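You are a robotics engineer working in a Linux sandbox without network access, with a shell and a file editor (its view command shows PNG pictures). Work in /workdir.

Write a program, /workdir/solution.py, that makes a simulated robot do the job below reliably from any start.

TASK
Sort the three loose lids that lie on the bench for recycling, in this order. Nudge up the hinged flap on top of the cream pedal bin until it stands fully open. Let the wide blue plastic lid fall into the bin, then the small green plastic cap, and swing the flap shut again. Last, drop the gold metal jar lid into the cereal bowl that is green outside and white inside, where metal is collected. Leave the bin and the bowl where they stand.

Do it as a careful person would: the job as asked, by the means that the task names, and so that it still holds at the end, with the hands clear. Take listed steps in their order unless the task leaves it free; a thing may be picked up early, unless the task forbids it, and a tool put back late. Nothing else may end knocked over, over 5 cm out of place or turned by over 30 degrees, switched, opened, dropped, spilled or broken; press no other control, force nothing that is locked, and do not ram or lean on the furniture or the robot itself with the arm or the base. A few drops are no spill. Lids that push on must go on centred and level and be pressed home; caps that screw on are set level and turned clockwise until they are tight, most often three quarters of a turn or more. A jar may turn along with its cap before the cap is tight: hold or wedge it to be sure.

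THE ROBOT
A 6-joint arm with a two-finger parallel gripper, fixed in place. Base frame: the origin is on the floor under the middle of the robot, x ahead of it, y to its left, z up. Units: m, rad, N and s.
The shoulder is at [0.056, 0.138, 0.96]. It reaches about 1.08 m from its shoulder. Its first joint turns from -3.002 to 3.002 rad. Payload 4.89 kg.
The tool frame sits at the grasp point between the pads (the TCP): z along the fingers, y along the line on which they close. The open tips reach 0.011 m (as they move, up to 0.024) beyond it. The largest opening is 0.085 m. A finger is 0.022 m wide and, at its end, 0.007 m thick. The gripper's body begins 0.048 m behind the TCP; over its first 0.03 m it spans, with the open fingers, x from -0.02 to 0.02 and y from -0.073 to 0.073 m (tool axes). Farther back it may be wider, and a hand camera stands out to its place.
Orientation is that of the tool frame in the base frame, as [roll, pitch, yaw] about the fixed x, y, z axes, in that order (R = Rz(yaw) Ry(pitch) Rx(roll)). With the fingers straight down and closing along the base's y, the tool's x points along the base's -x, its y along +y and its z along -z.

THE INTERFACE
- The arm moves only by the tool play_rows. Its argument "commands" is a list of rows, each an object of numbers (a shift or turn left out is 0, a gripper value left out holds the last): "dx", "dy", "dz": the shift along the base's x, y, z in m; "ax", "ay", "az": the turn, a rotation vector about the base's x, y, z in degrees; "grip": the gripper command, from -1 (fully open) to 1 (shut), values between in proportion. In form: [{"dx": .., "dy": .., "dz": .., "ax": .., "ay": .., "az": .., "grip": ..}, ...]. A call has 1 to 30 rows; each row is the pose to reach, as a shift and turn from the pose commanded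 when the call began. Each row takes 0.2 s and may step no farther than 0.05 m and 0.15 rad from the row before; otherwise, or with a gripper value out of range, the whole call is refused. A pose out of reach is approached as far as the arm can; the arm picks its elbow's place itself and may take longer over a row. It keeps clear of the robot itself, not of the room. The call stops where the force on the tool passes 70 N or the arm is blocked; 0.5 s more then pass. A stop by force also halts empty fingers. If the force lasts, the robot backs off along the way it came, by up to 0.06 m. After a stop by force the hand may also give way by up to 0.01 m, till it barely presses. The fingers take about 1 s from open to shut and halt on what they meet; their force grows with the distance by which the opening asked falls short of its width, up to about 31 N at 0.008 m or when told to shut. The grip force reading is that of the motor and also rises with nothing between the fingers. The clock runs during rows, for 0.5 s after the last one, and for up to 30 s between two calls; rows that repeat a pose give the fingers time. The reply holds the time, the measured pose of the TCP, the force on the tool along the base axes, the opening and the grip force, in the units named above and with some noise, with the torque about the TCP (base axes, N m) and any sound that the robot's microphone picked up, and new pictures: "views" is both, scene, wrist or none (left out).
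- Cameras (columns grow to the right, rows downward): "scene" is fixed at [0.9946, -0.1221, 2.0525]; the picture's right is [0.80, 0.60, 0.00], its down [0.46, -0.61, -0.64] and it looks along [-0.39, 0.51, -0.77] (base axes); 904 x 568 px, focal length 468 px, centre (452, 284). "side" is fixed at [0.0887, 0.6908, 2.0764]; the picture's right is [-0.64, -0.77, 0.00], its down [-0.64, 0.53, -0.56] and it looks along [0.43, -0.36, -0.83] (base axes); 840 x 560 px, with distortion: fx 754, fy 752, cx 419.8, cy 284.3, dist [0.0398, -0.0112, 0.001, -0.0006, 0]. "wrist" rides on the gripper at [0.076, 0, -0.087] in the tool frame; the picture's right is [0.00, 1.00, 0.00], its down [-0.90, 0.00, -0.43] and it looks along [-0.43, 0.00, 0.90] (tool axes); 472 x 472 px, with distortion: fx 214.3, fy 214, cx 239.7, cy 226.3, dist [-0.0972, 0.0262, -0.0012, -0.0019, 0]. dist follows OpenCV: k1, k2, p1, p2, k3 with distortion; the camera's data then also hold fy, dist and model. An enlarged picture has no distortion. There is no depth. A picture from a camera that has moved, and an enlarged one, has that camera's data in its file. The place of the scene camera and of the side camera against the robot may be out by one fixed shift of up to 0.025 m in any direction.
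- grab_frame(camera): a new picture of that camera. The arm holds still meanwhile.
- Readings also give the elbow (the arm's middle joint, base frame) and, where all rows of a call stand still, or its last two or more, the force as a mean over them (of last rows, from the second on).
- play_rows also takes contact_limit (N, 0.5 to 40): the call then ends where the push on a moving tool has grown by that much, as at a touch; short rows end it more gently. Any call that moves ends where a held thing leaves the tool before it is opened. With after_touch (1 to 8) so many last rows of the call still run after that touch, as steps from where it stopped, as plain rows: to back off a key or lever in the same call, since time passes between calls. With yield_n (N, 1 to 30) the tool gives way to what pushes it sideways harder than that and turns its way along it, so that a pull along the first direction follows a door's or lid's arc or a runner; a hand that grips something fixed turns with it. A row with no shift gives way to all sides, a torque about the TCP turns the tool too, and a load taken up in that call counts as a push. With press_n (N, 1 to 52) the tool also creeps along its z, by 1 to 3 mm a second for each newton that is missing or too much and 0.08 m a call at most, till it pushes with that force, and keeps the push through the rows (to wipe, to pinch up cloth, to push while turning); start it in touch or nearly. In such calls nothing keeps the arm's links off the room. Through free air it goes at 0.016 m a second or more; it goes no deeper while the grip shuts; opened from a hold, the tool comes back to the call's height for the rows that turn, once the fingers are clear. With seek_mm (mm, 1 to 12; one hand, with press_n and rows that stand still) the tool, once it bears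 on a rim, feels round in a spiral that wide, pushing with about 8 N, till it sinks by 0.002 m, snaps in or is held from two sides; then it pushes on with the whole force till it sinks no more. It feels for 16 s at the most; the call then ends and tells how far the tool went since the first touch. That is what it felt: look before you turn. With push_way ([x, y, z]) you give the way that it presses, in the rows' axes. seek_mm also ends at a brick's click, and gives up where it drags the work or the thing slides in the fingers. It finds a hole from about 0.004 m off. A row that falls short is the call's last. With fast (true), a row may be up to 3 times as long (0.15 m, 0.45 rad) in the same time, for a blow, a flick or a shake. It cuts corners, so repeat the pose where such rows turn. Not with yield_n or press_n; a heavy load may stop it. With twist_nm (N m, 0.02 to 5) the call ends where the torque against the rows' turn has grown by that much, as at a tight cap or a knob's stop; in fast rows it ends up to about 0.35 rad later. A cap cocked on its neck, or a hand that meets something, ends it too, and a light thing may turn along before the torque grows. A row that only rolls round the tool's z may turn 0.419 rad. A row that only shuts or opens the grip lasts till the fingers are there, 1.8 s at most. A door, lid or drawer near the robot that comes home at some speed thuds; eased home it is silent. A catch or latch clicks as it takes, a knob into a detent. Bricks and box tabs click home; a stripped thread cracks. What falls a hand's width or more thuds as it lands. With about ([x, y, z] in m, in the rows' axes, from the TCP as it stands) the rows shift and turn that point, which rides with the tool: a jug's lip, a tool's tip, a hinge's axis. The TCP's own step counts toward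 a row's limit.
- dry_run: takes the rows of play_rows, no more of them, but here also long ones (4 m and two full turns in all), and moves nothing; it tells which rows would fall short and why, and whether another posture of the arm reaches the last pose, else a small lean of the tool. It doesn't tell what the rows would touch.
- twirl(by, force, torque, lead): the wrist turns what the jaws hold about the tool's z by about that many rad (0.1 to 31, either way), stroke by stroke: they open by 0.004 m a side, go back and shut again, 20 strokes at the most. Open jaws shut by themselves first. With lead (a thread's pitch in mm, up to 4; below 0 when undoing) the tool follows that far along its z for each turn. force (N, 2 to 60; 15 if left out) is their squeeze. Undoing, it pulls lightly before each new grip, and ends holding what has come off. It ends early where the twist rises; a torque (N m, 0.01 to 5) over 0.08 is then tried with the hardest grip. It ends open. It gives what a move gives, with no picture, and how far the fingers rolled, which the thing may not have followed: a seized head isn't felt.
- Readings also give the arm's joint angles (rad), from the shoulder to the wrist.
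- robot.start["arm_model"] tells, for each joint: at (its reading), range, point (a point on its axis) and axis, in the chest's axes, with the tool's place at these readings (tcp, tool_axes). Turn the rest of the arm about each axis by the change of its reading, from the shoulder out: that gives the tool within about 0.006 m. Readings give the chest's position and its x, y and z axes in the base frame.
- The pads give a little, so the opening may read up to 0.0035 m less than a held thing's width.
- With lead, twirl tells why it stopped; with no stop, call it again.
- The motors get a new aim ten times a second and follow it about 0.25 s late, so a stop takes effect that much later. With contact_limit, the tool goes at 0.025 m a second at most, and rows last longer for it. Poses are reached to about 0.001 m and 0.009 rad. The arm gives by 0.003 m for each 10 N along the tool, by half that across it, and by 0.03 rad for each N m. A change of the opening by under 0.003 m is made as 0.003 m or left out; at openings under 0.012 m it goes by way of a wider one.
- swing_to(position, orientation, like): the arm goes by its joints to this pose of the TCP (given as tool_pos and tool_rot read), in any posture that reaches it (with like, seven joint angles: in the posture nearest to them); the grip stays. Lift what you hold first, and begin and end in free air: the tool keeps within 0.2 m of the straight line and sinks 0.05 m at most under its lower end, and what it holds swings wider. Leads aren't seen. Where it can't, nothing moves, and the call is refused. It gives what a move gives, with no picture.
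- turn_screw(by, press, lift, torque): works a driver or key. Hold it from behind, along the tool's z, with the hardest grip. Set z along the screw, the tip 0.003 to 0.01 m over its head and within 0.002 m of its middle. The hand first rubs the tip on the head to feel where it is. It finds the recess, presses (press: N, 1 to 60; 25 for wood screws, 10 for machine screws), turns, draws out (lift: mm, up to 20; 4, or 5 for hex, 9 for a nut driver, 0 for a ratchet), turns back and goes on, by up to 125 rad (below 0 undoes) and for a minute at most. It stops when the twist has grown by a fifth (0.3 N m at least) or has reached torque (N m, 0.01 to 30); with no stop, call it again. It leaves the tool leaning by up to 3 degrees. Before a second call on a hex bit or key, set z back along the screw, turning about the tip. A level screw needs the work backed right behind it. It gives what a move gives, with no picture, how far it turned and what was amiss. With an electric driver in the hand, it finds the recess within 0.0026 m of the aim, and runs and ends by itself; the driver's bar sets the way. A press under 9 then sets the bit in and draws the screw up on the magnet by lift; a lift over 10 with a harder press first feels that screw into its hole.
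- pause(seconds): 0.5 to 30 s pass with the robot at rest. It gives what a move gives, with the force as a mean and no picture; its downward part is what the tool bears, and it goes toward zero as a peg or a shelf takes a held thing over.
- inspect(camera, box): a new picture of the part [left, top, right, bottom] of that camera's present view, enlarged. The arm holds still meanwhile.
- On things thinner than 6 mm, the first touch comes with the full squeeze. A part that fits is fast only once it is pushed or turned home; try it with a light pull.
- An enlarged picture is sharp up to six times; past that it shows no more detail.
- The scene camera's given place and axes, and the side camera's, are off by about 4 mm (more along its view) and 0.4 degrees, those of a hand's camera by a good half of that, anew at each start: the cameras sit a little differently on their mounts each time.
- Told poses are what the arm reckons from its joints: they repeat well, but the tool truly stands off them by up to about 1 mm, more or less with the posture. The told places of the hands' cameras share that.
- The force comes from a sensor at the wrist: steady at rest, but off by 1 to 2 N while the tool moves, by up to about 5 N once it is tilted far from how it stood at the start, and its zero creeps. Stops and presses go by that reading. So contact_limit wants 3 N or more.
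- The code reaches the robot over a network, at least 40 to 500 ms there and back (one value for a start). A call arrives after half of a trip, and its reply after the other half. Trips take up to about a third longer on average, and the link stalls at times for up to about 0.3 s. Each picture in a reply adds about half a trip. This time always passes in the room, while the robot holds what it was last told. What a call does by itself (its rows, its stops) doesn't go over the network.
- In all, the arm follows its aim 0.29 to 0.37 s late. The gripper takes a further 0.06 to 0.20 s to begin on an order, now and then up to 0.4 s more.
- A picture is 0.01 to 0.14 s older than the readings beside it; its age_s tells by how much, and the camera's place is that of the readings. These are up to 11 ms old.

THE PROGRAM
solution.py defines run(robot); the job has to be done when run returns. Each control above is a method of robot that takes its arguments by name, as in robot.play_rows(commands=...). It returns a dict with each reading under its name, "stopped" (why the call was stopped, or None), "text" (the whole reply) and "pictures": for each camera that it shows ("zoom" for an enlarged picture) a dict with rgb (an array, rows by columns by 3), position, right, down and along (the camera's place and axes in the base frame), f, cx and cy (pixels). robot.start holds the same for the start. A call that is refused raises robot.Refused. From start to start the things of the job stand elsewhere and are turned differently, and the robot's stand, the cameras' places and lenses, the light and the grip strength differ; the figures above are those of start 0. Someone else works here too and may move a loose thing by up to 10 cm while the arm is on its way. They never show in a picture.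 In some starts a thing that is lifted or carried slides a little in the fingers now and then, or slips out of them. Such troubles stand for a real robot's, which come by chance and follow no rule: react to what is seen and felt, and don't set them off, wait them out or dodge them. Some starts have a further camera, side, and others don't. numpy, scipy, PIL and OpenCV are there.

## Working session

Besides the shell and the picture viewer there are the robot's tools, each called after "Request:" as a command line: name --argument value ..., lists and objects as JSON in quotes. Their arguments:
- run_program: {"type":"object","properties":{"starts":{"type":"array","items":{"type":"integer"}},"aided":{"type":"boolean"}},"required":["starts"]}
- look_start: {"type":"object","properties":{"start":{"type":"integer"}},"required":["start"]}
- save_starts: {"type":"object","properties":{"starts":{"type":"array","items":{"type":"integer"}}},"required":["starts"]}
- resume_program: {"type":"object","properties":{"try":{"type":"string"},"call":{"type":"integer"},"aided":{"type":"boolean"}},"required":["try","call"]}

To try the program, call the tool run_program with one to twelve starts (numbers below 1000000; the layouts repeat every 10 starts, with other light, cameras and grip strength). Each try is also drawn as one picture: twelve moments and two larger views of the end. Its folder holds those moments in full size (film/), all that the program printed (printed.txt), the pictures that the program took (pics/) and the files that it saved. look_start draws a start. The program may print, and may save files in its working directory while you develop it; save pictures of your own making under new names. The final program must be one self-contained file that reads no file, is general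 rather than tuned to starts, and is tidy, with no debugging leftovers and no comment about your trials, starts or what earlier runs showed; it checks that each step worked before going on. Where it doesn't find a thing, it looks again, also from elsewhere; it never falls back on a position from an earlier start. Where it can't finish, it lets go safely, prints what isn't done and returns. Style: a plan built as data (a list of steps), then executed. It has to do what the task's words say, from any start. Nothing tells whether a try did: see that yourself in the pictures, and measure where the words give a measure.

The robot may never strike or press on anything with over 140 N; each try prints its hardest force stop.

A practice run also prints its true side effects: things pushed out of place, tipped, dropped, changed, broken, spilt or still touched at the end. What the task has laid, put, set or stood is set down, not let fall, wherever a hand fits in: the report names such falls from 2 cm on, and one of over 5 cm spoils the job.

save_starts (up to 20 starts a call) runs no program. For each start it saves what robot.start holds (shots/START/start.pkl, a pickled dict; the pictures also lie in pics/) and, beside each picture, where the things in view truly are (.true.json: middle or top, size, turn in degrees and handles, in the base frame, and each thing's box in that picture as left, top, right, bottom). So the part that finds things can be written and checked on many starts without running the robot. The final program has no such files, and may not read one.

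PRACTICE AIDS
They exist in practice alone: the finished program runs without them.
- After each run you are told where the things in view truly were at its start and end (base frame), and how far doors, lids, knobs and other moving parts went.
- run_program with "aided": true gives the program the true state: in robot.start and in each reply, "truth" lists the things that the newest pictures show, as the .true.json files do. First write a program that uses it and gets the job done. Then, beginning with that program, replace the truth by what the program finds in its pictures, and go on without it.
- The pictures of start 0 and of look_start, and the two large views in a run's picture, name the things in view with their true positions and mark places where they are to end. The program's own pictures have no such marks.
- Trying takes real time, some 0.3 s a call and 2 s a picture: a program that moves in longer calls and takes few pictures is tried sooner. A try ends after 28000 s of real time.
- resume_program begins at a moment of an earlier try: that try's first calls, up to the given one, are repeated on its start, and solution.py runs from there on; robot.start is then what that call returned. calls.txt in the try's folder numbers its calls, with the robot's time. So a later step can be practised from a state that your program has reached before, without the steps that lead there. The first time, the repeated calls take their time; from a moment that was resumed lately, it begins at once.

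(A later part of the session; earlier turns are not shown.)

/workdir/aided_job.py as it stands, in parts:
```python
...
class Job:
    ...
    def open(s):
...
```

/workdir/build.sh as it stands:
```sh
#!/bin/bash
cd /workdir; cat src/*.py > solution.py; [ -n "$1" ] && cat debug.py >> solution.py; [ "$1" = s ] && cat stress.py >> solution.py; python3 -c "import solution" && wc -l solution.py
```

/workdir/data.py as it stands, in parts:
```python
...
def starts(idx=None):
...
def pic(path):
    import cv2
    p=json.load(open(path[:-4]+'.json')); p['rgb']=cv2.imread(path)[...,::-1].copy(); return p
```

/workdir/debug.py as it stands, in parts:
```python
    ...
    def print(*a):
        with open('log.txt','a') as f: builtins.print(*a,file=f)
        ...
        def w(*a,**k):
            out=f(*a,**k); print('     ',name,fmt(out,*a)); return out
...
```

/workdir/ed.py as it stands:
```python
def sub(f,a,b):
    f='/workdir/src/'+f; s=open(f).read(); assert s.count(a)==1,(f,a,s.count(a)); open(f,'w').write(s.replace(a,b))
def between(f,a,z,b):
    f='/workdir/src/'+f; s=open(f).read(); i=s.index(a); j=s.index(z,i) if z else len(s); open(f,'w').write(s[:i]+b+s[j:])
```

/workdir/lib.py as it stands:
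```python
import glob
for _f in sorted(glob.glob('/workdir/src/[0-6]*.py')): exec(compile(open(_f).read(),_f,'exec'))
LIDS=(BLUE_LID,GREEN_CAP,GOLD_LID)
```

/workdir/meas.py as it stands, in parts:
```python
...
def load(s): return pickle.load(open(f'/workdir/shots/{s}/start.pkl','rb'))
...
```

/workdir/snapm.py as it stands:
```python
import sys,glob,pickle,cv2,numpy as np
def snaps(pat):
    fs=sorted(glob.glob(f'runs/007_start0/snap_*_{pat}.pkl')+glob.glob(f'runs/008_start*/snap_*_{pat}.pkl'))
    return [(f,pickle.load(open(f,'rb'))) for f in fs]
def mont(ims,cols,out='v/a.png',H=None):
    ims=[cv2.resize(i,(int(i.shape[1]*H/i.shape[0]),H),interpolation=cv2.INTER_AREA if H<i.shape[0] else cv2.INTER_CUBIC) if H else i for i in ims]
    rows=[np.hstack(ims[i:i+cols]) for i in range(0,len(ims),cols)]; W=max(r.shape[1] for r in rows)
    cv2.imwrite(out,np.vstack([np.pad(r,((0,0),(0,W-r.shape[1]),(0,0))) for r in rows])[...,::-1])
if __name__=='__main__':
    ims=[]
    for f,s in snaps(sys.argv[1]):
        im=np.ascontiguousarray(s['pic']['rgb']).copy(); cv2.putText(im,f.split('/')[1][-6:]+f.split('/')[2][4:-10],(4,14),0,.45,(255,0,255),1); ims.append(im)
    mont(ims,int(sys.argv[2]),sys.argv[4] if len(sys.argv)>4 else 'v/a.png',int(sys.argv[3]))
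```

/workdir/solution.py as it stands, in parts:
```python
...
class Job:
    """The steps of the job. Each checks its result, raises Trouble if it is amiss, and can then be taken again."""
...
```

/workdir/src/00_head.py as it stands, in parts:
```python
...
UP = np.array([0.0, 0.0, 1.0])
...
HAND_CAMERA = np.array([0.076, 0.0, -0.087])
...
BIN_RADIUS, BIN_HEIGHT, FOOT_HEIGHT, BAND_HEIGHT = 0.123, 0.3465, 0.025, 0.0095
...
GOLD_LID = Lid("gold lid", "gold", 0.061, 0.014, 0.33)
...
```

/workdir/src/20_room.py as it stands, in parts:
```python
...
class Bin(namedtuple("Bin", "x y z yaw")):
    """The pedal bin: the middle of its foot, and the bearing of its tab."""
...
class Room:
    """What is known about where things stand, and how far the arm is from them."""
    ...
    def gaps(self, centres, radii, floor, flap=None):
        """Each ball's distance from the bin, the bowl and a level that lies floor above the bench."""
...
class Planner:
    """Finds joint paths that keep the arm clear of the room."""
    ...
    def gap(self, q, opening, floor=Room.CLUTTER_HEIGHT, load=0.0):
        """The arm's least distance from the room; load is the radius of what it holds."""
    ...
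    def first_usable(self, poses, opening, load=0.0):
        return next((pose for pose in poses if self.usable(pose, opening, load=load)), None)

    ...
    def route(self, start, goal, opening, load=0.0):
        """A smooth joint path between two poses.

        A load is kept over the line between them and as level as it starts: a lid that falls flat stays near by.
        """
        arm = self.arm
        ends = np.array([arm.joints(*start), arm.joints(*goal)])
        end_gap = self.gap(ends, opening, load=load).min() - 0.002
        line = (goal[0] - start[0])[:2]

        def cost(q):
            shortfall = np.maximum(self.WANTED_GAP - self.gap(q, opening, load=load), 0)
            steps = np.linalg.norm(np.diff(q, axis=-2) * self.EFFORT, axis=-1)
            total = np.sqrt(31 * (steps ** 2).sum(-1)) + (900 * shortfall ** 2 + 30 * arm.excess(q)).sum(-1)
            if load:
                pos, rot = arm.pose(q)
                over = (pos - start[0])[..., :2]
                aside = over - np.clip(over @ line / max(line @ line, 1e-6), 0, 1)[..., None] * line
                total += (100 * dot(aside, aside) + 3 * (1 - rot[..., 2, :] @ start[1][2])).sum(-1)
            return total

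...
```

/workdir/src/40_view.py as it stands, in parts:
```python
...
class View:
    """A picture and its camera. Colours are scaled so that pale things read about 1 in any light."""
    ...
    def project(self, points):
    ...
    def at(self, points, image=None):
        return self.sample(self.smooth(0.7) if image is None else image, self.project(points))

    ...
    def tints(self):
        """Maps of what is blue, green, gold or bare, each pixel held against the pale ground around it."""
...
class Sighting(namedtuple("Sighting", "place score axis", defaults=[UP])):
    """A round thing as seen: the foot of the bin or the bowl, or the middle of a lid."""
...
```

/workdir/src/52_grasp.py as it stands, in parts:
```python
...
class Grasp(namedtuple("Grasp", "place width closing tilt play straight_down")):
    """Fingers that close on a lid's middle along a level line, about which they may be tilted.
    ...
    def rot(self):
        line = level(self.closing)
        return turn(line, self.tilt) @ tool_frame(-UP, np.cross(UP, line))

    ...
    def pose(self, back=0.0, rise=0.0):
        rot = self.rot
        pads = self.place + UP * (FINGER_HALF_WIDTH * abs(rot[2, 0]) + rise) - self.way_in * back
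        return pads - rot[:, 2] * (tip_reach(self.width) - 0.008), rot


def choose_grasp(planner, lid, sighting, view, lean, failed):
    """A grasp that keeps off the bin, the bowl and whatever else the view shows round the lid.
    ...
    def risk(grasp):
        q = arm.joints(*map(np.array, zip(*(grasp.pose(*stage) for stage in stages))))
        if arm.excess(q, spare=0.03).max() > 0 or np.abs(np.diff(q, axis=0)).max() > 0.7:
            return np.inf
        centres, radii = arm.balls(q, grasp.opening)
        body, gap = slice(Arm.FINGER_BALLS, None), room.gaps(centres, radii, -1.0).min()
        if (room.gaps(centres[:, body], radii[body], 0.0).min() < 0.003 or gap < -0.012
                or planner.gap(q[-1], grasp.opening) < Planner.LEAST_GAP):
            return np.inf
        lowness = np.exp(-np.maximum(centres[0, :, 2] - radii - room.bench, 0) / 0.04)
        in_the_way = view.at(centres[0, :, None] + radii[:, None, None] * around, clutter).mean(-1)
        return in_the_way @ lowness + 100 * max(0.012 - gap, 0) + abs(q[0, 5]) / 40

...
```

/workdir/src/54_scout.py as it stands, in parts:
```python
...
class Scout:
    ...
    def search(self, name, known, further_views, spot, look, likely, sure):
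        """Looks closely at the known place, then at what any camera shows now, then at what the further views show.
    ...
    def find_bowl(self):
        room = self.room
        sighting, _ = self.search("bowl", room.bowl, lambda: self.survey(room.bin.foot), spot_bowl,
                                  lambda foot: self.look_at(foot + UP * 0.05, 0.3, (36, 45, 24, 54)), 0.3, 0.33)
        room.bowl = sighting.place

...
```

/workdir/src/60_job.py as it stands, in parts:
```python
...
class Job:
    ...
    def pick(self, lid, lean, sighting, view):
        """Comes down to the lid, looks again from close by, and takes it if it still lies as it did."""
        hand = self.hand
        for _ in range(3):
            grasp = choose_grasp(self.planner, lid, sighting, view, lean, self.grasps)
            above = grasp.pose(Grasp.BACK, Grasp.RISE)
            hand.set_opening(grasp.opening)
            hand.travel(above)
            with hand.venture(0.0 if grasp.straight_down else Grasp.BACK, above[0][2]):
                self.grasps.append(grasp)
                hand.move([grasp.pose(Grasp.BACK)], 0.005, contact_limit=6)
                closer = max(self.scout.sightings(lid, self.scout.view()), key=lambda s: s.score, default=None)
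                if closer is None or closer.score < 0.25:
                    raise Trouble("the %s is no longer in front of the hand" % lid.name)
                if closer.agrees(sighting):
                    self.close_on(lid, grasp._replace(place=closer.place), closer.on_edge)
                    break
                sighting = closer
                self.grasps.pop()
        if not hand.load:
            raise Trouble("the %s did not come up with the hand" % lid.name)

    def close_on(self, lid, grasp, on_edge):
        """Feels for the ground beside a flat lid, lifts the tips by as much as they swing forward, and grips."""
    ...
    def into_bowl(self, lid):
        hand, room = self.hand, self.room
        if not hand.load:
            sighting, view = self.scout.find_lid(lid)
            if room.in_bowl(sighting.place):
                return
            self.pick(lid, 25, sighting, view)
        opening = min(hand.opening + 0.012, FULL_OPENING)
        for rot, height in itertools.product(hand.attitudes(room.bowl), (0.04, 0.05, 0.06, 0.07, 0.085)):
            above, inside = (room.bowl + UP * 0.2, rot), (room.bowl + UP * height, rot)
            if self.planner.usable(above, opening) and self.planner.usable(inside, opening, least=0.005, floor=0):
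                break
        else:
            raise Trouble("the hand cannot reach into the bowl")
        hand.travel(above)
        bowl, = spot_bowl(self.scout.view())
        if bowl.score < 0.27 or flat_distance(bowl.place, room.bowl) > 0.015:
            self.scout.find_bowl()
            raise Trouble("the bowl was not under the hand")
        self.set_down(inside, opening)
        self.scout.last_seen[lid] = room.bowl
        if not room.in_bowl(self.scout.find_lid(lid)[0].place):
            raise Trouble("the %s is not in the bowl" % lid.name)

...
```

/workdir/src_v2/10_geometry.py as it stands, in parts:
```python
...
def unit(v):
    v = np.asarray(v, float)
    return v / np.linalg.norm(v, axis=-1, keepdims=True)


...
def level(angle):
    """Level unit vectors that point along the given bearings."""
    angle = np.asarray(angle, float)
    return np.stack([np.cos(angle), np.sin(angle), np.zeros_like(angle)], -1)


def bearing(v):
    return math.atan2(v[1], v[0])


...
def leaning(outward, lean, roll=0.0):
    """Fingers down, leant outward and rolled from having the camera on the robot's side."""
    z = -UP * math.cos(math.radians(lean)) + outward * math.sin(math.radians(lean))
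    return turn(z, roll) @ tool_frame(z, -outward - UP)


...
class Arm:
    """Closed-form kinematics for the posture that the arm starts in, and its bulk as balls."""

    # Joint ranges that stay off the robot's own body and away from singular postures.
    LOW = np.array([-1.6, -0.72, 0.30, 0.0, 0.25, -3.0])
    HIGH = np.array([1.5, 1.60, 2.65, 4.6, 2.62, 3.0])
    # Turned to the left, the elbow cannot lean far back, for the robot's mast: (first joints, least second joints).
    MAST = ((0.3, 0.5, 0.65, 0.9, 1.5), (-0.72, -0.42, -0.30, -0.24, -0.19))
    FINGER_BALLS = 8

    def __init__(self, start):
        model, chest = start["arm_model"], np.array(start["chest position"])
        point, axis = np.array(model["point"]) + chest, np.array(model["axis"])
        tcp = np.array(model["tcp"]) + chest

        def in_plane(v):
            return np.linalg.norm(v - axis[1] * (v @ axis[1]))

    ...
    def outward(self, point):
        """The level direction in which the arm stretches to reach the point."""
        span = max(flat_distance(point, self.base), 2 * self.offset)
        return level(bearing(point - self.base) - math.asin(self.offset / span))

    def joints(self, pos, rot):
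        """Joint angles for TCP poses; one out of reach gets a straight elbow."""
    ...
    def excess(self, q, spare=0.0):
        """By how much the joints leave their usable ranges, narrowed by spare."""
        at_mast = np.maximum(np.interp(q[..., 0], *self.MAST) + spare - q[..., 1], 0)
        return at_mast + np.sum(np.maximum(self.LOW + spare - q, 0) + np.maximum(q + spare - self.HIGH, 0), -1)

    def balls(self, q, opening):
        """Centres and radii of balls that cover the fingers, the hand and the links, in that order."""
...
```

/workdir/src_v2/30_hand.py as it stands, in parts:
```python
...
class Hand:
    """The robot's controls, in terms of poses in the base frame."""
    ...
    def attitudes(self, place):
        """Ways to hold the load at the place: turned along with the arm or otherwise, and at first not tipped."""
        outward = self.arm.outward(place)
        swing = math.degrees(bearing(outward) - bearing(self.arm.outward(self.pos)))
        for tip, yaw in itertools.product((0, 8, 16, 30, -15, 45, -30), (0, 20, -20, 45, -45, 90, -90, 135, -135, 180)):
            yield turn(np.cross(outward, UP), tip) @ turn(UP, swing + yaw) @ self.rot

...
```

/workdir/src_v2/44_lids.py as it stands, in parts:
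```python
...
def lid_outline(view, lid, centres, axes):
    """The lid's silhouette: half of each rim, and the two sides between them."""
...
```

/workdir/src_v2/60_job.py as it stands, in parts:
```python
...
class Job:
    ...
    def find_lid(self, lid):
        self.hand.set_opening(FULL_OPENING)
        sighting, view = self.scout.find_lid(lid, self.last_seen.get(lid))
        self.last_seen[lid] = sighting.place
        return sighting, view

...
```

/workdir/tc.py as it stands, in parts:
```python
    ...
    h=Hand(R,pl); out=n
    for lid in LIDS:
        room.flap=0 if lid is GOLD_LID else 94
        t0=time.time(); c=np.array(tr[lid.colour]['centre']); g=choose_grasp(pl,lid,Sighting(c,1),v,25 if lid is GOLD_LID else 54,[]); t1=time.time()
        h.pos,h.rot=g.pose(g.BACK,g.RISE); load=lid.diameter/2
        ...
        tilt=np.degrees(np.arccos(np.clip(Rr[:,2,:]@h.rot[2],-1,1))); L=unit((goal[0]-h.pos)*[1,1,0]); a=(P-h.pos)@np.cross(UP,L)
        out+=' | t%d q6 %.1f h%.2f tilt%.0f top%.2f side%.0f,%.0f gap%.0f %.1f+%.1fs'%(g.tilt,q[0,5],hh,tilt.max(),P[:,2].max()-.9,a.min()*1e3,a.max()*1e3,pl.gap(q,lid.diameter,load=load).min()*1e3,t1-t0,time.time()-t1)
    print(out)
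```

View /workdir/v/a.png

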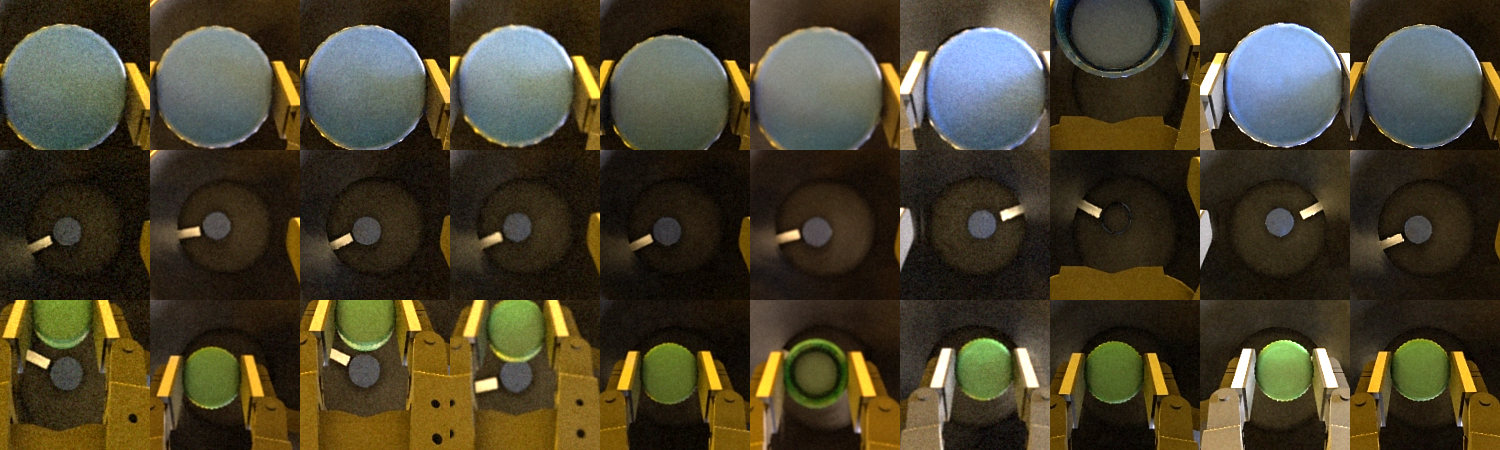

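```bash
cd /workdir; python3 - <<'E'
import re,glob,numpy as np
from data import starts
T={}
for n,p,tr,seen,st in starts(range(10)): T[int(n[1])]=tr
W={'0.066':'blue','0.037':'green','0.061':'gold'}
for f in sorted(glob.glob('/workdir/runs/01[0-25-7]_start*/log.txt')):
    L=open(f).read().split('\n'); n=int(f.split('/')[-2][-1]); done=set()
    for i,l in enumerate(L):
        m=re.search(r'choose_grasp (\[.*\]) w(0\.\d+)',l)
        if m and m.group(2) in W and m.group(2) not in done:
            done.add(m.group(2)); c=np.array(T[n][W[m.group(2)]]['centre']); a=np.array(eval(m.group(1))); b=re.search(r'spot_lid (\[[^]]*\])',L[i+1]); b=np.array(eval(b.group(1))) if b else a
            d=np.hypot(*(a-c)[:2]),np.hypot(*(b-c)[:2])
            if max(d)>.006: print(f.split('/')[-2],W[m.group(2)],np.round(d,3))
E
grep -h "left the tool" runs/01[0-256]_start*/log.txt | cut -c1-110
```

```text
015_start35 gold [0.004 0.007]
016_start42 gold [0.007 0.003]
 166.2 [0.6931, 0.2773, 1.4222] F [0.8, 0.5, 0.7] w 0.0232 stopped in row 10: the held thing left the tool; th
 240.3 [0.3378, -0.5508, 1.1276] F [-0.6, 0.7, -0.2] w 0.0473 stopped in row 15: the held thing left the tool;
 164.4 [0.7144, 0.2591, 1.2721] F [-0.6, 2.6, -1.8] w 0.0232 stopped in row 5: the held thing left the tool; t
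 118.9 [0.8174, 0.1469, 1.2653] F [1.5, -0.7, -0.7] w 0.0523 stopped in row 5: the held thing left the tool; t
```

```bash
cd /workdir; python3 - <<'E'
from ed import *
sub('20_room.py','''                aside = over - np.clip(over @ line / max(line @ line, 1e-6), 0, 1)[..., None] * line
''','''                risen = np.clip((pos[..., 2] - goal[0][2]) / 0.05 + 1, 0, 1)
                aside = over - np.clip(over @ line / max(line @ line, 1e-6), 0, risen)[..., None] * line
''')
sub('20_room.py','''        A load is kept over the line between them and as level as it starts: a lid that falls flat stays near by.
''','''        A load is lifted before it is carried across, and kept over the line between them and as level as it starts.
''')
sub('60_job.py','''        if not hand.load:
            sighting, view = self.scout.find_lid(lid)
            if room''','''        if not hand.load:
            self.scout.find_bowl()
            sighting, view = self.scout.find_lid(lid)
            if room''')
sub('60_job.py','''        self.scout.last_seen[lid] = room.bowl
''','''        self.scout.last_seen[lid] = room.bowl
        self.scout.find_bowl()
''')
s=open('tc.py').read()
s=s.replace("out+=' | t%d","dr=np.hypot(*(P-h.pos)[:,:2].T); out+=' | d%.0f,%.0f'%tuple(1e3*dr[np.argmax(P[:,2]>z)] for z in (1.22,1.28)); out+=' t%d").replace("25 if lid is GOLD_LID else 54","25 if lid is GOLD_LID else 36").replace("    for lid in LIDS:","    for lid in LIDS[:2]:")
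open('tc.py','w').write(s)
E
python3 tc.py
```

```text
s0_scene | d26,19 t36 q6 -2.8 h0.08 tilt0 top0.66 side-3,91 gap20 0.1+0.6s | d10,17 t36 q6 2.8 h0.06 tilt0 top0.66 side-6,53 gap24 0.1+0.3s
s1_scene | d12,26 t36 q6 2.8 h0.08 tilt22 top0.69 side-13,29 gap25 0.1+0.8s | d11,18 t36 q6 -3.0 h0.08 tilt0 top0.67 side-13,30 gap21 0.1+0.3s
s2_scene | d16,29 t36 q6 2.9 h0.08 tilt0 top0.64 side-17,93 gap21 0.1+0.3s | d18,24 t36 q6 2.8 h0.06 tilt0 top0.64 side-1,62 gap23 0.1+0.3s
s3_scene | d25,23 t36 q6 -2.9 h0.08 tilt26 top0.69 side-24,35 gap30 0.1+0.9s | d20,28 t36 q6 2.8 h0.06 tilt28 top0.68 side-13,10 gap30 0.1+0.9s
s4_scene | d20,41 t36 q6 -2.9 h0.08 tilt23 top0.69 side-1,8 gap33 0.1+0.9s | d12,17 t36 q6 2.9 h0.06 tilt0 top0.66 side-0,58 gap27 0.1+0.3s
s5_scene | d32,61 t36 q6 2.9 h0.08 tilt19 top0.69 side-5,16 gap31 0.1+0.9s | d6,6 t36 q6 2.8 h0.06 tilt23 top0.68 side-5,15 gap30 0.1+0.8s
s6_scene | d2,34 t36 q6 2.9 h0.08 tilt0 top0.47 side-2,2 gap40 0.1+0.3s | d2,51 t36 q6 -2.8 h0.06 tilt0 top0.43 side-1,1 gap30 0.1+0.3s
s7_scene | d26,19 t36 q6 -2.8 h0.08 tilt0 top0.66 side-3,91 gap20 0.1+0.6s | d10,17 t36 q6 2.8 h0.06 tilt0 top0.66 side-6,53 gap24 0.1+0.3s
s8_scene | d2,31 t36 q6 2.9 h0.08 tilt0 top0.46 side-1,3 gap40 0.1+0.3s | d1,39 t36 q6 2.8 h0.06 tilt0 top0.45 side-2,1 gap30 0.1+0.3s
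s9_scene | d9,7 t36 q6 2.9 h0.08 tilt21 top0.69 side-6,24 gap31 0.1+0.9s | d3,7 t36 q6 2.8 h0.06 tilt0 top0.66 side-3,57 gap29 0.1+0.3s
```

```bash
cd /workdir; cat > tg2.py <<'E'
from data import *
from lib import *
import time
T={}
for n,p,tr,seen,st in starts(range(10)): T[int(n[1])]=tr,st
for d in sorted(glob.glob('runs/016_start*')):
    tr,st=T[int(d[-1])]; arm=Arm(st); room=Room(); room.bench=.9; pl=Planner(arm,room); t=tr['flap']
    u=unit(np.cross(UP,t['axis'])); c=np.array(t['pivot'])+u*.126; room.bin=Bin(c[0],c[1],.9,bearing(u)); room.bowl=np.array(tr['bowl']['centre'][:2]+[.9])
    class R: start=st
    h=Hand(R,pl); out=d[-2:]
    for lid in LIDS[:2]:
        room.flap=94; c=np.array(tr[lid.colour]['centre'])
        f=next(f for f in sorted(glob.glob(d+'/pics/*_wrist.png')) if np.linalg.norm(np.array(json.load(open(f[:-4]+'.json'))['position'])-c-UP*.35)<.035)
        v=View(pic(f),.9); g=choose_grasp(pl,lid,Sighting(c,1),v,54,[]); t1=time.time()
        h.pos,h.rot=g.pose(g.BACK,g.RISE); load=lid.diameter/2
        mouth=room.bin.foot+room.bin.front*.02+UP*BIN_HEIGHT
        goal=pl.first_usable(((mouth+UP*z,rot) for rot in h.attitudes(mouth) for z in (.06,.08,.1)),lid.diameter,load); hh=goal[0][2]-mouth[2]
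        q=pl.route((h.pos,h.rot),goal,lid.diameter,load); P,Rr=arm.pose(q)
        tilt=np.degrees(np.arccos(np.clip(Rr[:,2,:]@h.rot[2],-1,1))); L=unit((goal[0]-h.pos)*[1,1,0]); a=(P-h.pos)@np.cross(UP,L); dr=np.hypot(*(P-h.pos)[:,:2].T)
        out+=' | d%.0f,%.0f'%tuple(1e3*dr[np.argmax(P[:,2]>z)] for z in (1.22,1.28))
        out+=' t%d q6 %.1f h%.2f tilt%.0f top%.2f side%.0f,%.0f gap%.0f %.1fs'%(g.tilt,q[0,5],hh,tilt.max(),P[:,2].max()-.9,a.min()*1e3,a.max()*1e3,pl.gap(q,lid.diameter,load=load).min()*1e3,time.time()-t1)
    print(out)
E
python3 - <<'E'
from ed import *
sub('52_grasp.py','''        in_the_way = view.at(centres[0, :, None] + radii[:, None, None] * around, clutter).mean(-1)
''','''        girths = centres[0, :, None] + radii[:, None, None] * around
        beneath = girths * [1, 1, 0] + UP * room.bench
        in_the_way = np.minimum(view.at(girths, clutter), view.at(beneath, clutter)).mean(-1)
''')
E
python3 tg2.py
```

```text
40 | d26,19 t36 q6 -2.8 h0.08 tilt0 top0.66 side-3,91 gap20 0.8s | d10,17 t36 q6 2.8 h0.06 tilt0 top0.66 side-6,53 gap24 0.4s
41 | d12,12 t36 q6 -2.8 h0.08 tilt24 top0.69 side-13,27 gap25 1.1s | d2,4 t36 q6 2.9 h0.06 tilt0 top0.67 side0,31 gap25 0.4s
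42 | d16,29 t36 q6 2.9 h0.08 tilt0 top0.64 side-17,93 gap21 0.3s | d6,8 t54 q6 2.9 h0.06 tilt0 top0.68 side-3,5 gap33 0.4s
43 | d25,23 t36 q6 -2.9 h0.08 tilt26 top0.69 side-24,35 gap30 1.0s | d37,44 t54 q6 -2.8 h0.06 tilt17 top0.68 side-7,13 gap25 1.1s
44 | d20,41 t36 q6 -2.9 h0.08 tilt23 top0.69 side-1,8 gap33 1.0s | d12,17 t36 q6 2.9 h0.06 tilt0 top0.66 side-0,58 gap27 0.4s
45 | d42,80 t36 q6 -2.8 h0.08 tilt20 top0.69 side-2,10 gap33 1.0s | d6,6 t36 q6 2.8 h0.06 tilt23 top0.68 side-5,15 gap30 1.0s
46 | d11,35 t36 q6 -2.8 h0.08 tilt0 top0.47 side-2,3 gap40 0.4s | d1,37 t54 q6 -2.9 h0.06 tilt0 top0.42 side-1,0 gap33 0.4s
47 | d26,19 t36 q6 -2.8 h0.08 tilt0 top0.66 side-3,91 gap20 0.7s | d10,17 t36 q6 2.8 h0.06 tilt0 top0.66 side-6,53 gap24 0.4s
48 | d6,29 t36 q6 -2.8 h0.08 tilt0 top0.47 side-1,4 gap40 0.3s | d5,40 t54 q6 -2.9 h0.06 tilt0 top0.44 side-2,-0 gap33 0.4s
49 | d9,20 t36 q6 -2.8 h0.08 tilt23 top0.69 side-4,22 gap32 1.1s | d3,7 t36 q6 2.8 h0.06 tilt0 top0.66 side-3,57 gap29 0.3s
```

```bash
cd /workdir; cat > tg3.py <<'E'
from data import *
from lib import *
from snapm import mont
tr,st=[(tr,st) for n,p,tr,seen,st in starts([0])][0]
d='runs/016_start40'
arm=Arm(st); room=Room(); room.bench=.9; pl=Planner(arm,room); t=tr['flap']
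u=unit(np.cross(UP,t['axis'])); c=np.array(t['pivot'])+u*.126; room.bin=Bin(c[0],c[1],.9,bearing(u)); room.bowl=np.array(tr['bowl']['centre'][:2]+[.9]); room.flap=94
for lid in LIDS[:2]:
    c=np.array(tr[lid.colour]['centre'])
    f=next(f for f in sorted(glob.glob(d+'/pics/*_wrist.png')) if np.linalg.norm(np.array(json.load(open(f[:-4]+'.json'))['position'])-c-UP*.35)<.035)
    v=View(pic(f),.9); clutter=1-v.tints['bare']
    cv2.fillConvexPoly(clutter, cv2.convexHull(v.project(c+1.15*(lid_outline(v,lid,c,UP)-c)).round().astype(np.int32)), 0)
    wanted=leaning(arm.outward(c),54)[:,2]
    for tilt in (54,36):
      for cl in range(228,324,12):
        g=Grasp(c,lid.diameter,np.radians(cl),tilt,.02,True)
        stages = [(0, 0), (Grasp.BACK / 2, 0), (Grasp.BACK, 0), (Grasp.BACK, Grasp.RISE / 2), (Grasp.BACK, Grasp.RISE)]
        q = arm.joints(*map(np.array, zip(*(g.pose(*stage) for stage in stages)))); ce,r=arm.balls(q,g.opening)
        low=np.exp(-np.maximum(ce[0,:,2]-r-.9,0)/.04); gi=ce[0,:,None]+r[:,None,None]*level(np.arange(8)*np.pi/4)
        w=np.minimum(v.at(gi,clutter),v.at(gi*[1,1,0]+UP*.9,clutter)).mean(-1)
        print(lid.colour,tilt,cl,'dir %.2f ex %.2f q6 %.2f flat %.2f body %.3f gap %.3f top %.3f clut %.2f'%(np.linalg.norm(g.rot[:,2]-wanted),arm.excess(q,.03).max(),q[0,5],1+unit(g.rot@(UP*.04-HAND_CAMERA))[2],room.gaps(ce[:,8:],r[8:],0.).min(),room.gaps(ce,r,-1.).min(),pl.gap(q[-1],g.opening),w@low),np.flatnonzero(w*low>.02))
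E
python3 tg3.py
```

```text
blue 54 228 dir 0.57 ex 0.00 q6 -2.47 flat 0.08 body 0.025 gap 0.055 top 0.055 clut 0.25 [15 20 28]
blue 54 240 dir 0.41 ex 0.00 q6 -2.70 flat 0.08 body 0.025 gap 0.073 top 0.073 clut 0.44 [ 6  8 15 19 20 28]
blue 54 252 dir 0.25 ex 0.00 q6 -2.89 flat 0.08 body 0.025 gap 0.090 top 0.090 clut 0.56 [ 6  8  9 19 20 27 28]
blue 54 264 dir 0.08 ex 0.09 q6 -3.06 flat 0.08 body 0.025 gap 0.119 top 0.120 clut 0.65 [ 4  6 18 19 28]
blue 54 276 dir 0.09 ex 0.08 q6 3.05 flat 0.08 body 0.025 gap 0.126 top 0.125 clut 0.65 [ 4  6 17 18 19]
blue 54 288 dir 0.26 ex 0.00 q6 2.87 flat 0.08 body 0.025 gap 0.134 top 0.125 clut 0.44 [ 4  6 17 18 20]
blue 54 300 dir 0.43 ex 0.00 q6 2.68 flat 0.08 body 0.025 gap 0.143 top 0.125 clut 0.24 [18 20]
blue 54 312 dir 0.59 ex 0.00 q6 2.44 flat 0.08 body 0.025 gap 0.152 top 0.125 clut 0.06 [20 28]
blue 36 228 dir 0.58 ex 0.00 q6 -2.38 flat 0.00 body 0.060 gap 0.079 top 0.079 clut 0.11 [ 8 15]
blue 36 240 dir 0.47 ex 0.00 q6 -2.61 flat 0.00 body 0.060 gap 0.087 top 0.087 clut 0.12 [ 8 15]
blue 36 252 dir 0.38 ex 0.00 q6 -2.83 flat 0.00 body 0.060 gap 0.102 top 0.102 clut 0.09 [6 8]
blue 36 264 dir 0.32 ex 0.08 q6 -3.05 flat 0.00 body 0.060 gap 0.113 top 0.123 clut 0.12 [4 6]
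blue 36 276 dir 0.32 ex 0.06 q6 3.03 flat 0.00 body 0.060 gap 0.125 top 0.125 clut 0.20 [ 4  6 19]
blue 36 288 dir 0.38 ex 0.00 q6 2.81 flat 0.00 body 0.060 gap 0.133 top 0.125 clut 0.12 [4 6]
blue 36 300 dir 0.48 ex 0.00 q6 2.59 flat 0.00 body 0.060 gap 0.141 top 0.125 clut 0.12 [4]
blue 36 312 dir 0.59 ex 0.00 q6 2.35 flat 0.00 body 0.060 gap 0.151 top 0.125 clut 0.02 []
green 54 228 dir 0.71 ex 0.00 q6 -2.15 flat 0.08 body -0.083 gap -0.083 top -0.048 clut 0.03 [20]
green 54 240 dir 0.55 ex 0.00 q6 -2.45 flat 0.08 body -0.047 gap -0.047 top -0.030 clut 0.17 [19 20]
green 54 252 dir 0.39 ex 0.00 q6 -2.69 flat 0.08 body -0.012 gap -0.012 top -0.012 clut 0.22 [19 20 28]
green 54 264 dir 0.22 ex 0.00 q6 -2.90 flat 0.08 body 0.018 gap 0.018 top 0.018 clut 0.36 [17 18 19]
green 54 276 dir 0.05 ex 0.11 q6 -3.08 flat 0.08 body 0.024 gap 0.049 top 0.049 clut 0.50 [ 9 10 15 17 18 19]
green 54 288 dir 0.12 ex 0.04 q6 3.01 flat 0.08 body 0.024 gap 0.081 top 0.081 clut 0.41 [ 9 10 11 15 17 18]
green 54 300 dir 0.28 ex 0.00 q6 2.82 flat 0.08 body 0.024 gap 0.105 top 0.105 clut 0.20 [18]
green 54 312 dir 0.45 ex 0.00 q6 2.59 flat 0.08 body 0.024 gap 0.114 top 0.114 clut 0.00 []
green 36 228 dir 0.68 ex 0.00 q6 -2.12 flat 0.00 body -0.062 gap -0.062 top -0.062 clut 0.01 []
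green 36 240 dir 0.56 ex 0.00 q6 -2.37 flat 0.00 body -0.060 gap -0.060 top -0.060 clut 0.00 []
green 36 252 dir 0.46 ex 0.00 q6 -2.62 flat 0.00 body -0.045 gap -0.045 top -0.045 clut 0.02 []
green 36 264 dir 0.37 ex 0.00 q6 -2.85 flat 0.00 body -0.020 gap -0.020 top -0.020 clut 0.05 []
green 36 276 dir 0.32 ex 0.10 q6 -3.07 flat 0.00 body 0.013 gap 0.013 top 0.013 clut 0.01 []
green 36 288 dir 0.33 ex 0.02 q6 2.99 flat 0.00 body 0.046 gap 0.046 top 0.046 clut 0.05 [18]
green 36 300 dir 0.40 ex 0.00 q6 2.76 flat 0.00 body 0.061 gap 0.076 top 0.076 clut 0.03 [18]
green 36 312 dir 0.49 ex 0.00 q6 2.52 flat 0.00 body 0.061 gap 0.101 top 0.101 clut 0.01 []
```

```bash
cd /workdir; python3 - <<'E'
from ed import *
sub('10_geometry.py','    FINGER_BALLS = 8\n','    FINGER_BALLS, HAND_BALLS = 8, 16\n')
sub('52_grasp.py','''        lowness = np.exp(-np.maximum(centres[0, :, 2] - radii - room.bench, 0) / 0.04)
        girths = centres[0, :, None] + radii[:, None, None] * around
''','''        centres, radii = centres[0, :Arm.HAND_BALLS], radii[:Arm.HAND_BALLS]
        lowness = np.exp(-np.maximum(centres[:, 2] - radii - room.bench, 0) / 0.04)
        girths = centres[:, None] + radii[:, None, None] * around
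''')
E
python3 tg2.py
```

```text
40 | d2,1 t54 q6 2.7 h0.08 tilt0 top0.69 side-2,5 gap36 0.3s | d6,8 t54 q6 2.8 h0.06 tilt0 top0.69 side-3,8 gap33 0.3s
41 | d12,12 t36 q6 -2.8 h0.08 tilt24 top0.69 side-13,27 gap25 1.0s | d13,19 t54 q6 -2.8 h0.06 tilt0 top0.69 side-1,7 gap28 0.4s
42 | d5,21 t54 q6 2.9 h0.08 tilt0 top0.69 side-0,5 gap33 0.4s | d6,8 t54 q6 2.9 h0.06 tilt0 top0.68 side-3,5 gap33 0.4s
43 | d6,14 t54 q6 2.9 h0.08 tilt0 top0.69 side-2,5 gap38 0.4s | d39,45 t54 q6 -2.8 h0.06 tilt27 top0.68 side-5,30 gap25 1.0s
44 | d20,41 t36 q6 -2.9 h0.08 tilt23 top0.69 side-1,8 gap33 1.0s | d34,45 t54 q6 -2.9 h0.06 tilt0 top0.69 side-2,17 gap30 0.4s
45 | d1,15 t54 q6 2.9 h0.08 tilt0 top0.69 side-3,2 gap35 0.4s | d6,15 t54 q6 2.9 h0.06 tilt0 top0.68 side-3,7 gap33 0.4s
46 | d11,35 t36 q6 -2.8 h0.08 tilt0 top0.47 side-2,3 gap40 0.4s | d1,37 t54 q6 -2.9 h0.06 tilt0 top0.42 side-1,0 gap33 0.4s
47 | d8,20 t54 q6 -2.9 h0.08 tilt0 top0.69 side-4,6 gap37 0.4s | d32,44 t54 q6 -2.9 h0.06 tilt0 top0.69 side-9,18 gap31 0.4s
48 | d6,29 t36 q6 -2.8 h0.08 tilt0 top0.47 side-1,4 gap40 0.4s | d5,40 t54 q6 -2.9 h0.06 tilt0 top0.44 side-2,-0 gap33 0.3s
49 | d9,20 t36 q6 -2.8 h0.08 tilt23 top0.69 side-4,22 gap32 1.0s | d33,42 t54 q6 -2.8 h0.06 tilt0 top0.69 side-4,7 gap30 0.4s
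```

```bash
cd /workdir; python3 - <<'E'
from ed import *
between('52_grasp.py','        return (np.linalg.norm(rot[:, 2] - wanted)','\n    def risk','''        likeness = sum(np.exp(-np.linalg.norm(rot - old) / 0.8) for old in failed)
        return (1.5 * (np.linalg.norm(rot[:, 2] - wanted) + max(flatness - 0.35, 0) + likeness)
                + 30 * (0.02 - grasp.play) + 0.1 * (not grasp.straight_down))
''')
E
python3 tg2.py
```

```text
40 | d2,9 t54 q6 2.9 h0.08 tilt0 top0.69 side-3,2 gap36 0.3s | d6,8 t54 q6 2.8 h0.06 tilt0 top0.69 side-3,8 gap33 0.4s
41 | d12,12 t36 q6 -2.8 h0.08 tilt24 top0.69 side-13,27 gap25 1.1s | d13,19 t54 q6 -2.8 h0.06 tilt0 top0.69 side-1,7 gap28 0.4s
42 | d5,21 t54 q6 2.9 h0.08 tilt0 top0.69 side-0,5 gap33 0.4s | d6,8 t54 q6 2.9 h0.06 tilt0 top0.68 side-3,5 gap33 0.4s
43 | d6,14 t54 q6 2.9 h0.08 tilt0 top0.69 side-2,5 gap38 0.4s | d39,45 t54 q6 -2.8 h0.06 tilt27 top0.68 side-5,30 gap25 1.0s
44 | d20,38 t54 q6 -2.9 h0.08 tilt0 top0.69 side-1,7 gap33 0.4s | d50,54 t54 q6 -2.9 h0.06 tilt0 top0.69 side-22,25 gap26 0.8s
45 | d1,15 t54 q6 2.9 h0.08 tilt0 top0.69 side-3,2 gap35 0.4s | d6,15 t54 q6 2.9 h0.06 tilt0 top0.68 side-3,7 gap33 0.4s
46 | d2,29 t54 q6 -2.9 h0.08 tilt0 top0.51 side-1,2 gap42 0.4s | d1,37 t54 q6 -2.9 h0.06 tilt0 top0.42 side-1,0 gap33 0.4s
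47 | d8,20 t54 q6 -2.9 h0.08 tilt0 top0.69 side-4,6 gap37 0.5s | d32,44 t54 q6 -2.9 h0.06 tilt0 top0.69 side-9,18 gap31 0.4s
48 | d2,24 t54 q6 2.9 h0.08 tilt0 top0.45 side-3,3 gap42 0.4s | d5,40 t54 q6 -2.9 h0.06 tilt0 top0.44 side-2,-0 gap33 0.4s
49 | d7,6 t54 q6 2.9 h0.08 tilt0 top0.69 side-3,3 gap37 0.4s | d30,40 t54 q6 -2.8 h0.06 tilt0 top0.69 side-8,13 gap30 0.4s
```

```bash
cd /workdir; cat > stress3.py <<'E'


_run=run
def run(robot):
    rng=np.random.default_rng(int(abs(robot.start['tool_pos'][1])*1e4)+int(robot.start['pictures']['scene']['rgb'][::7,::7].sum())%9973)
    done=set(); p0=Job.pick
    def off(): return level(rng.uniform(0,6.28))*rng.uniform(.03,.1)
    def pick(s,lid,lean,sighting,view):
        first=lid not in done; done.add(lid)
        if first:
            d=off(); LOG('STALE',lid.name,d.round(3)); sighting=sighting._replace(place=sighting.place+d); s.scout.last_seen[lid]=sighting.place
        p0(s,lid,lean,sighting,view)
        if lid is GOLD_LID and 'bowl' not in done:
            done.add('bowl'); d=off(); LOG('STALE bowl',d.round(3)); s.room.bowl=s.room.bowl+d
    Job.pick=pick
    _run(robot)
E
./build.sh d; cat stress3.py >> solution.py
```

```text
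1260 solution.py
```

Request:
run_program --starts '[1,3,4,5,8]' --aided true

```text
start 1: the program ran to its end; ended at 365 s after 166 calls; force stops 0; side effects: none; picture: runs/018_start1/film.png
truly, at the start (base frame, m): pedal bin lid middle [0.623, -0.268, 1.263], turned to -0.0 degrees (shut 0.0, open 94.0); lid middle [0.269, -0.622, 0.913], turned -135.0 degrees; pedal bin middle [0.622, -0.269, 1.072], turned 135.0 degrees; lid middle [0.382, -0.453, 0.909], turned -135.0 degrees; lid middle [0.339, -0.552, 0.907], turned -135.0 degrees; cereal bowl middle [0.61, -0.578, 0.934], turned 126.0 degrees; pedal middle [0.728, -0.163, 0.939], turned to -0.0 degrees (shut 0.0, open 6.0)
truly, at the end (base frame, m): pedal bin lid middle [0.623, -0.268, 1.263], turned to -0.0 degrees (shut 0.0, open 94.0); pedal bin middle [0.622, -0.269, 1.072], turned 135.0 degrees; lid middle [0.612, -0.579, 0.915], turned -112.0 degrees; cereal bowl middle [0.61, -0.578, 0.934], turned 126.0 degrees; kettle lid middle [0.845, -0.611, 1.115], turned to -0.0 degrees (shut 0.0, open 82.0); kitchen scale tare button middle [0.614, -0.82, 0.919], slid to -0.0 (shut 0.0, open 0.002); mug middle [0.721, -0.41, 0.947], turned -165.0 degrees; kettle middle [0.865, -0.591, 1.014], turned 45.0 degrees; kitchen scale middle [0.714, -0.841, 0.909], turned -135.0 degrees; kettle base middle [0.843, -0.614, 0.911], turned 45.0 degrees; sink stopper middle [0.445, -0.912, 0.917], turned -135.0 degrees; mug middle [0.304, -0.841, 0.947], turned 65.0 degrees; measuring jug middle [0.601, -0.997, 0.972], turned -135.0 degrees; kettle base plug middle [0.925, -0.826, 1.06], turned -135.0 degrees
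truly, parts that move: pedal bin lid turns from 0 (shut) to 94 (open) degrees: -0 at the start, -0 to 94 on the way, -0 at the end; pedal turns from 0 (shut) to 6 (open) degrees: -0 at the start, -0 to -0 on the way, -0 at the end; kettle lid turns from 0 (shut) to 82 (open) degrees: -0 at the start, -0 to -0 on the way, -0 at the end; kitchen scale tare button slides from 0 (shut) to 2 (open) mm: -0 at the start, -0 to -0 on the way, -0 at the end; towel drawer slides from 0 (shut) to 380 (open) mm: 0 at the start, 0 to 0 on the way, 0 at the end; toaster browning dial turns from 0 (shut) to 250 (open) degrees: 100 at the start, 100 to 100 on the way, 100 at the end; toaster cancel button slides from 0 (shut) to 2 (open) mm: -0 at the start, -0 to -0 on the way, -0 at the end; toaster lever slides from 0 (shut) to 76 (open) mm: -0 at the start, -0 to -0 on the way, -0 at the end
Trying to let the blue lid fall into the bin: the blue lid is no longer in front of the hand.
Trying to drop the gold lid into the bowl: the bowl was not under the hand.
All steps are done.

start 3: the program ran to its end; ended at 403 s after 189 calls; force stops 0; side effects: none; picture: runs/018_start3/film.png
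truly, at the start (base frame, m): pedal bin lid middle [0.674, 0.132, 1.263], turned to -0.0 degrees (shut 0.0, open 94.0); lid middle [0.73, -0.35, 0.913], turned -90.0 degrees; pedal bin middle [0.674, 0.131, 1.072], turned 176.0 degrees; lid middle [0.69, -0.15, 0.909], turned -90.0 degrees; lid middle [0.73, -0.25, 0.907], turned -90.0 degrees; cereal bowl middle [0.927, -0.249, 0.934], turned 66.0 degrees; pedal middle [0.684, 0.281, 0.939], turned to -0.0 degrees (shut 0.0, open 6.0)
truly, at the end (base frame, m): pedal bin lid middle [0.674, 0.132, 1.263], turned to -0.0 degrees (shut 0.0, open 94.0); pedal bin middle [0.674, 0.131, 1.072], turned 176.0 degrees; lid middle [0.929, -0.248, 0.915], turned -81.0 degrees; cereal bowl middle [0.927, -0.249, 0.934], turned 66.0 degrees; mug middle [0.91, -0.48, 0.947], turned 110.0 degrees; sink stopper middle [1.06, -0.43, 0.917], turned -90.0 degrees; kitchen scale tare button middle [1.114, -0.245, 0.919], slid to -0.0 (shut 0.0, open 0.002); measuring jug middle [1.23, -0.38, 0.972], turned -90.0 degrees; kitchen scale middle [1.2, -0.19, 0.909], turned -90.0 degrees
truly, parts that move: pedal bin lid turns from 0 (shut) to 94 (open) degrees: -0 at the start, -0 to 94 on the way, -0 at the end; pedal turns from 0 (shut) to 6 (open) degrees: -0 at the start, -0 to -0 on the way, -0 at the end; kitchen scale tare button slides from 0 (shut) to 2 (open) mm: -0 at the start, -0 to -0 on the way, -0 at the end; kettle lid turns from 0 (shut) to 82 (open) degrees: -0 at the start, -0 to -0 on the way, -0 at the end; toaster browning dial turns from 0 (shut) to 250 (open) degrees: 100 at the start, 100 to 100 on the way, 100 at the end; toaster cancel button slides from 0 (shut) to 2 (open) mm: -0 at the start, -0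 to -0 on the way, -0 at the end
Trying to let the green cap fall into the bin: the green cap did not come up with the hand.
Trying to let the green cap fall into the bin: it slipped out of the fingers.
Trying to drop the gold lid into the bowl: the bowl was not under the hand.
All steps are done.

start 4: the program ran to its end; ended at 367 s after 169 calls; force stops 0; side effects: none; picture: runs/018_start4/film.png
truly, at the start (base frame, m): pedal bin lid middle [0.515, 0.446, 1.263], turned to -0.0 degrees (shut 0.0, open 94.0); lid middle [0.87, 0.092, 0.913], turned -45.0 degrees; pedal bin middle [0.516, 0.445, 1.072], turned -135.0 degrees; lid middle [0.7, 0.205, 0.909], turned -45.0 degrees; lid middle [0.799, 0.163, 0.907], turned -45.0 degrees; cereal bowl middle [0.81, 0.347, 0.934], turned -143.0 degrees
truly, at the end (base frame, m): pedal bin lid middle [0.515, 0.446, 1.263], turned to -0.0 degrees (shut 0.0, open 94.0); pedal bin middle [0.516, 0.445, 1.072], turned -135.0 degrees; lid middle [0.813, 0.348, 0.915], turned -34.0 degrees; cereal bowl middle [0.81, 0.347, 0.934], turned -143.0 degrees; kitchen scale tare button middle [1.067, 0.438, 0.919], slid to -0.0 (shut 0.0, open 0.002); mug middle [1.089, 0.127, 0.947], turned 155.0 degrees; kettle lid middle [0.858, 0.668, 1.115], turned to -0.0 degrees (shut 0.0, open 82.0); mug middle [0.658, 0.544, 0.947], turned -75.0 degrees; sink stopper middle [1.16, 0.269, 0.917], turned -45.0 degrees; kitchen scale middle [1.089, 0.537, 0.909], turned -45.0 degrees; kettle middle [0.839, 0.688, 1.014], turned 135.0 degrees
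truly, parts that move: pedal bin lid turns from 0 (shut) to 94 (open) degrees: -0 at the start, -0 to 94 on the way, -0 at the end; kettle lid turns from 0 (shut) to 82 (open) degrees: -0 at the start, -0 to -0 on the way, -0 at the end; kitchen scale tare button slides from 0 (shut) to 2 (open) mm: -0 at the start, -0 to -0 on the way, -0 at the end; pedal turns from 0 (shut) to 6 (open) degrees: -0 at the start, -0 to -0 on the way, -0 at the end; toaster browning dial turns from 0 (shut) to 250 (open) degrees: 100 at the start, 100 to 100 on the way, 100 at the end; toaster cancel button slides from 0 (shut) to 2 (open) mm: -0 at the start, -0 to -0 on the way, -0 at the end; toaster lever slides from 0 (shut) to 76 (open) mm: -0 at the start, -0 to -0 on the way, -0 at the end; cutlery drawer slides from 0 (shut) to 380 (open) mm: 0.1 at the start, 0.1 to 0.1 on the way, 0.1 at the end
Trying to let the green cap fall into the bin: the green cap is no longer in front of the hand.
Trying to drop the gold lid into the bowl: the bowl was not under the hand.
All steps are done.

start 5: the program ran to its end; ended at 396 s after 173 calls; force stops 0; side effects: none; picture: runs/018_start5/film.png
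truly, at the start (base frame, m): pedal bin lid middle [0.404, 0.533, 1.263], turned to -0.0 degrees (shut 0.0, open 94.0); lid middle [0.87, 0.163, 0.913], turned -45.0 degrees; pedal bin middle [0.405, 0.532, 1.072], turned -138.0 degrees; lid middle [0.7, 0.276, 0.909], turned -45.0 degrees; lid middle [0.799, 0.233, 0.907], turned -45.0 degrees; cereal bowl middle [0.81, 0.447, 0.934], turned 88.0 degrees
truly, at the end (base frame, m): pedal bin lid middle [0.406, 0.533, 1.263], turned to -0.0 degrees (shut 0.0, open 94.0); pedal bin middle [0.407, 0.533, 1.072], turned -139.0 degrees; lid middle [0.811, 0.445, 0.915], turned -29.0 degrees; cereal bowl middle [0.81, 0.447, 0.934], turned 88.0 degrees; mug middle [0.658, 0.615, 0.947], turned -75.0 degrees; kettle lid middle [0.858, 0.739, 1.115], turned to -0.0 degrees (shut 0.0, open 82.0); kitchen scale tare button middle [1.067, 0.508, 0.919], slid to -0.0 (shut 0.0, open 0.002); mug middle [1.089, 0.198, 0.947], turned 155.0 degrees
truly, parts that move: pedal bin lid turns from 0 (shut) to 94 (open) degrees: -0 at the start, -0 to 94 on the way, -0 at the end; kettle lid turns from 0 (shut) to 82 (open) degrees: -0 at the start, -0 to -0 on the way, -0 at the end; kitchen scale tare button slides from 0 (shut) to 2 (open) mm: -0 at the start, -0 to -0 on the way, -0 at the end; towel drawer slides from 0 (shut) to 380 (open) mm: 0 at the start, 0 to 0 on the way, 0 at the end; pedal turns from 0 (shut) to 6 (open) degrees: -0 at the start, -0 to -0 on the way, -0 at the end; toaster browning dial turns from 0 (shut) to 250 (open) degrees: 100 at the start, 100 to 100 on the way, 100 at the end; toaster cancel button slides from 0 (shut) to 2 (open) mm: -0 at the start, -0 to -0 on the way, -0 at the end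; cutlery drawer slides from 0 (shut) to 380 (open) mm: 0.1 at the start, 0.1 to 0.1 on the way, 0.1 at the end
Trying to let the blue lid fall into the bin: it slipped out of the fingers.
Trying to drop the gold lid into the bowl: the bowl was not under the hand.
All steps are done.

start 8: the program ran to its end; ended at 354 s after 155 calls; force stops 0; side effects: none; picture: runs/018_start8/film.png
truly, at the start (base frame, m): pedal bin lid middle [0.438, 0.499, 1.263], turned to -0.0 degrees (shut 0.0, open 94.0); lid middle [0.87, 0.163, 0.913], turned -45.0 degrees; pedal bin middle [0.438, 0.5, 1.072], turned 47.0 degrees; lid middle [0.7, 0.276, 0.909], turned -45.0 degrees; lid middle [0.799, 0.233, 0.907], turned -45.0 degrees; cereal bowl middle [0.908, 0.447, 0.934], turned 86.0 degrees; pedal middle [0.547, 0.398, 0.939], turned to -0.0 degrees (shut 0.0, open 6.0)
truly, at the end (base frame, m): pedal bin lid middle [0.438, 0.499, 1.263], turned to -0.0 degrees (shut 0.0, open 94.0); pedal bin middle [0.438, 0.5, 1.072], turned 47.0 degrees; lid middle [0.909, 0.444, 0.915], turned -30.0 degrees; cereal bowl middle [0.908, 0.447, 0.934], turned 86.0 degrees; kettle lid middle [0.858, 0.739, 1.115], turned to -0.0 degrees (shut 0.0, open 82.0); kitchen scale tare button middle [1.067, 0.508, 0.919], slid to -0.0 (shut 0.0, open 0.002); kettle middle [0.839, 0.759, 1.014], turned 135.0 degrees; mug middle [0.658, 0.615, 0.947], turned -75.0 degrees; kitchen scale middle [1.089, 0.608, 0.909], turned -45.0 degrees; sink stopper middle [1.16, 0.339, 0.917], turned -45.0 degrees; mug middle [1.089, 0.198, 0.947], turned 155.0 degrees; kettle base middle [0.861, 0.737, 0.911], turned 135.0 degrees; measuring jug middle [1.245, 0.495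, 0.972], turned -45.0 degrees; kettle base plug middle [1.073, 0.819, 1.06], turned -45.0 degrees
truly, parts that move: pedal bin lid turns from 0 (shut) to 94 (open) degrees: -0 at the start, -0 to 94 on the way, -0 at the end; pedal turns from 0 (shut) to 6 (open) degrees: -0 at the start, -0 to -0 on the way, -0 at the end; kettle lid turns from 0 (shut) to 82 (open) degrees: -0 at the start, -0 to -0 on the way, -0 at the end; kitchen scale tare button slides from 0 (shut) to 2 (open) mm: -0 at the start, -0 to -0 on the way, -0 at the end
Trying to let the green cap fall into the bin: the green cap is no longer in front of the hand.
Trying to drop the gold lid into the bowl: the bowl was not under the hand.
All steps are done.
```

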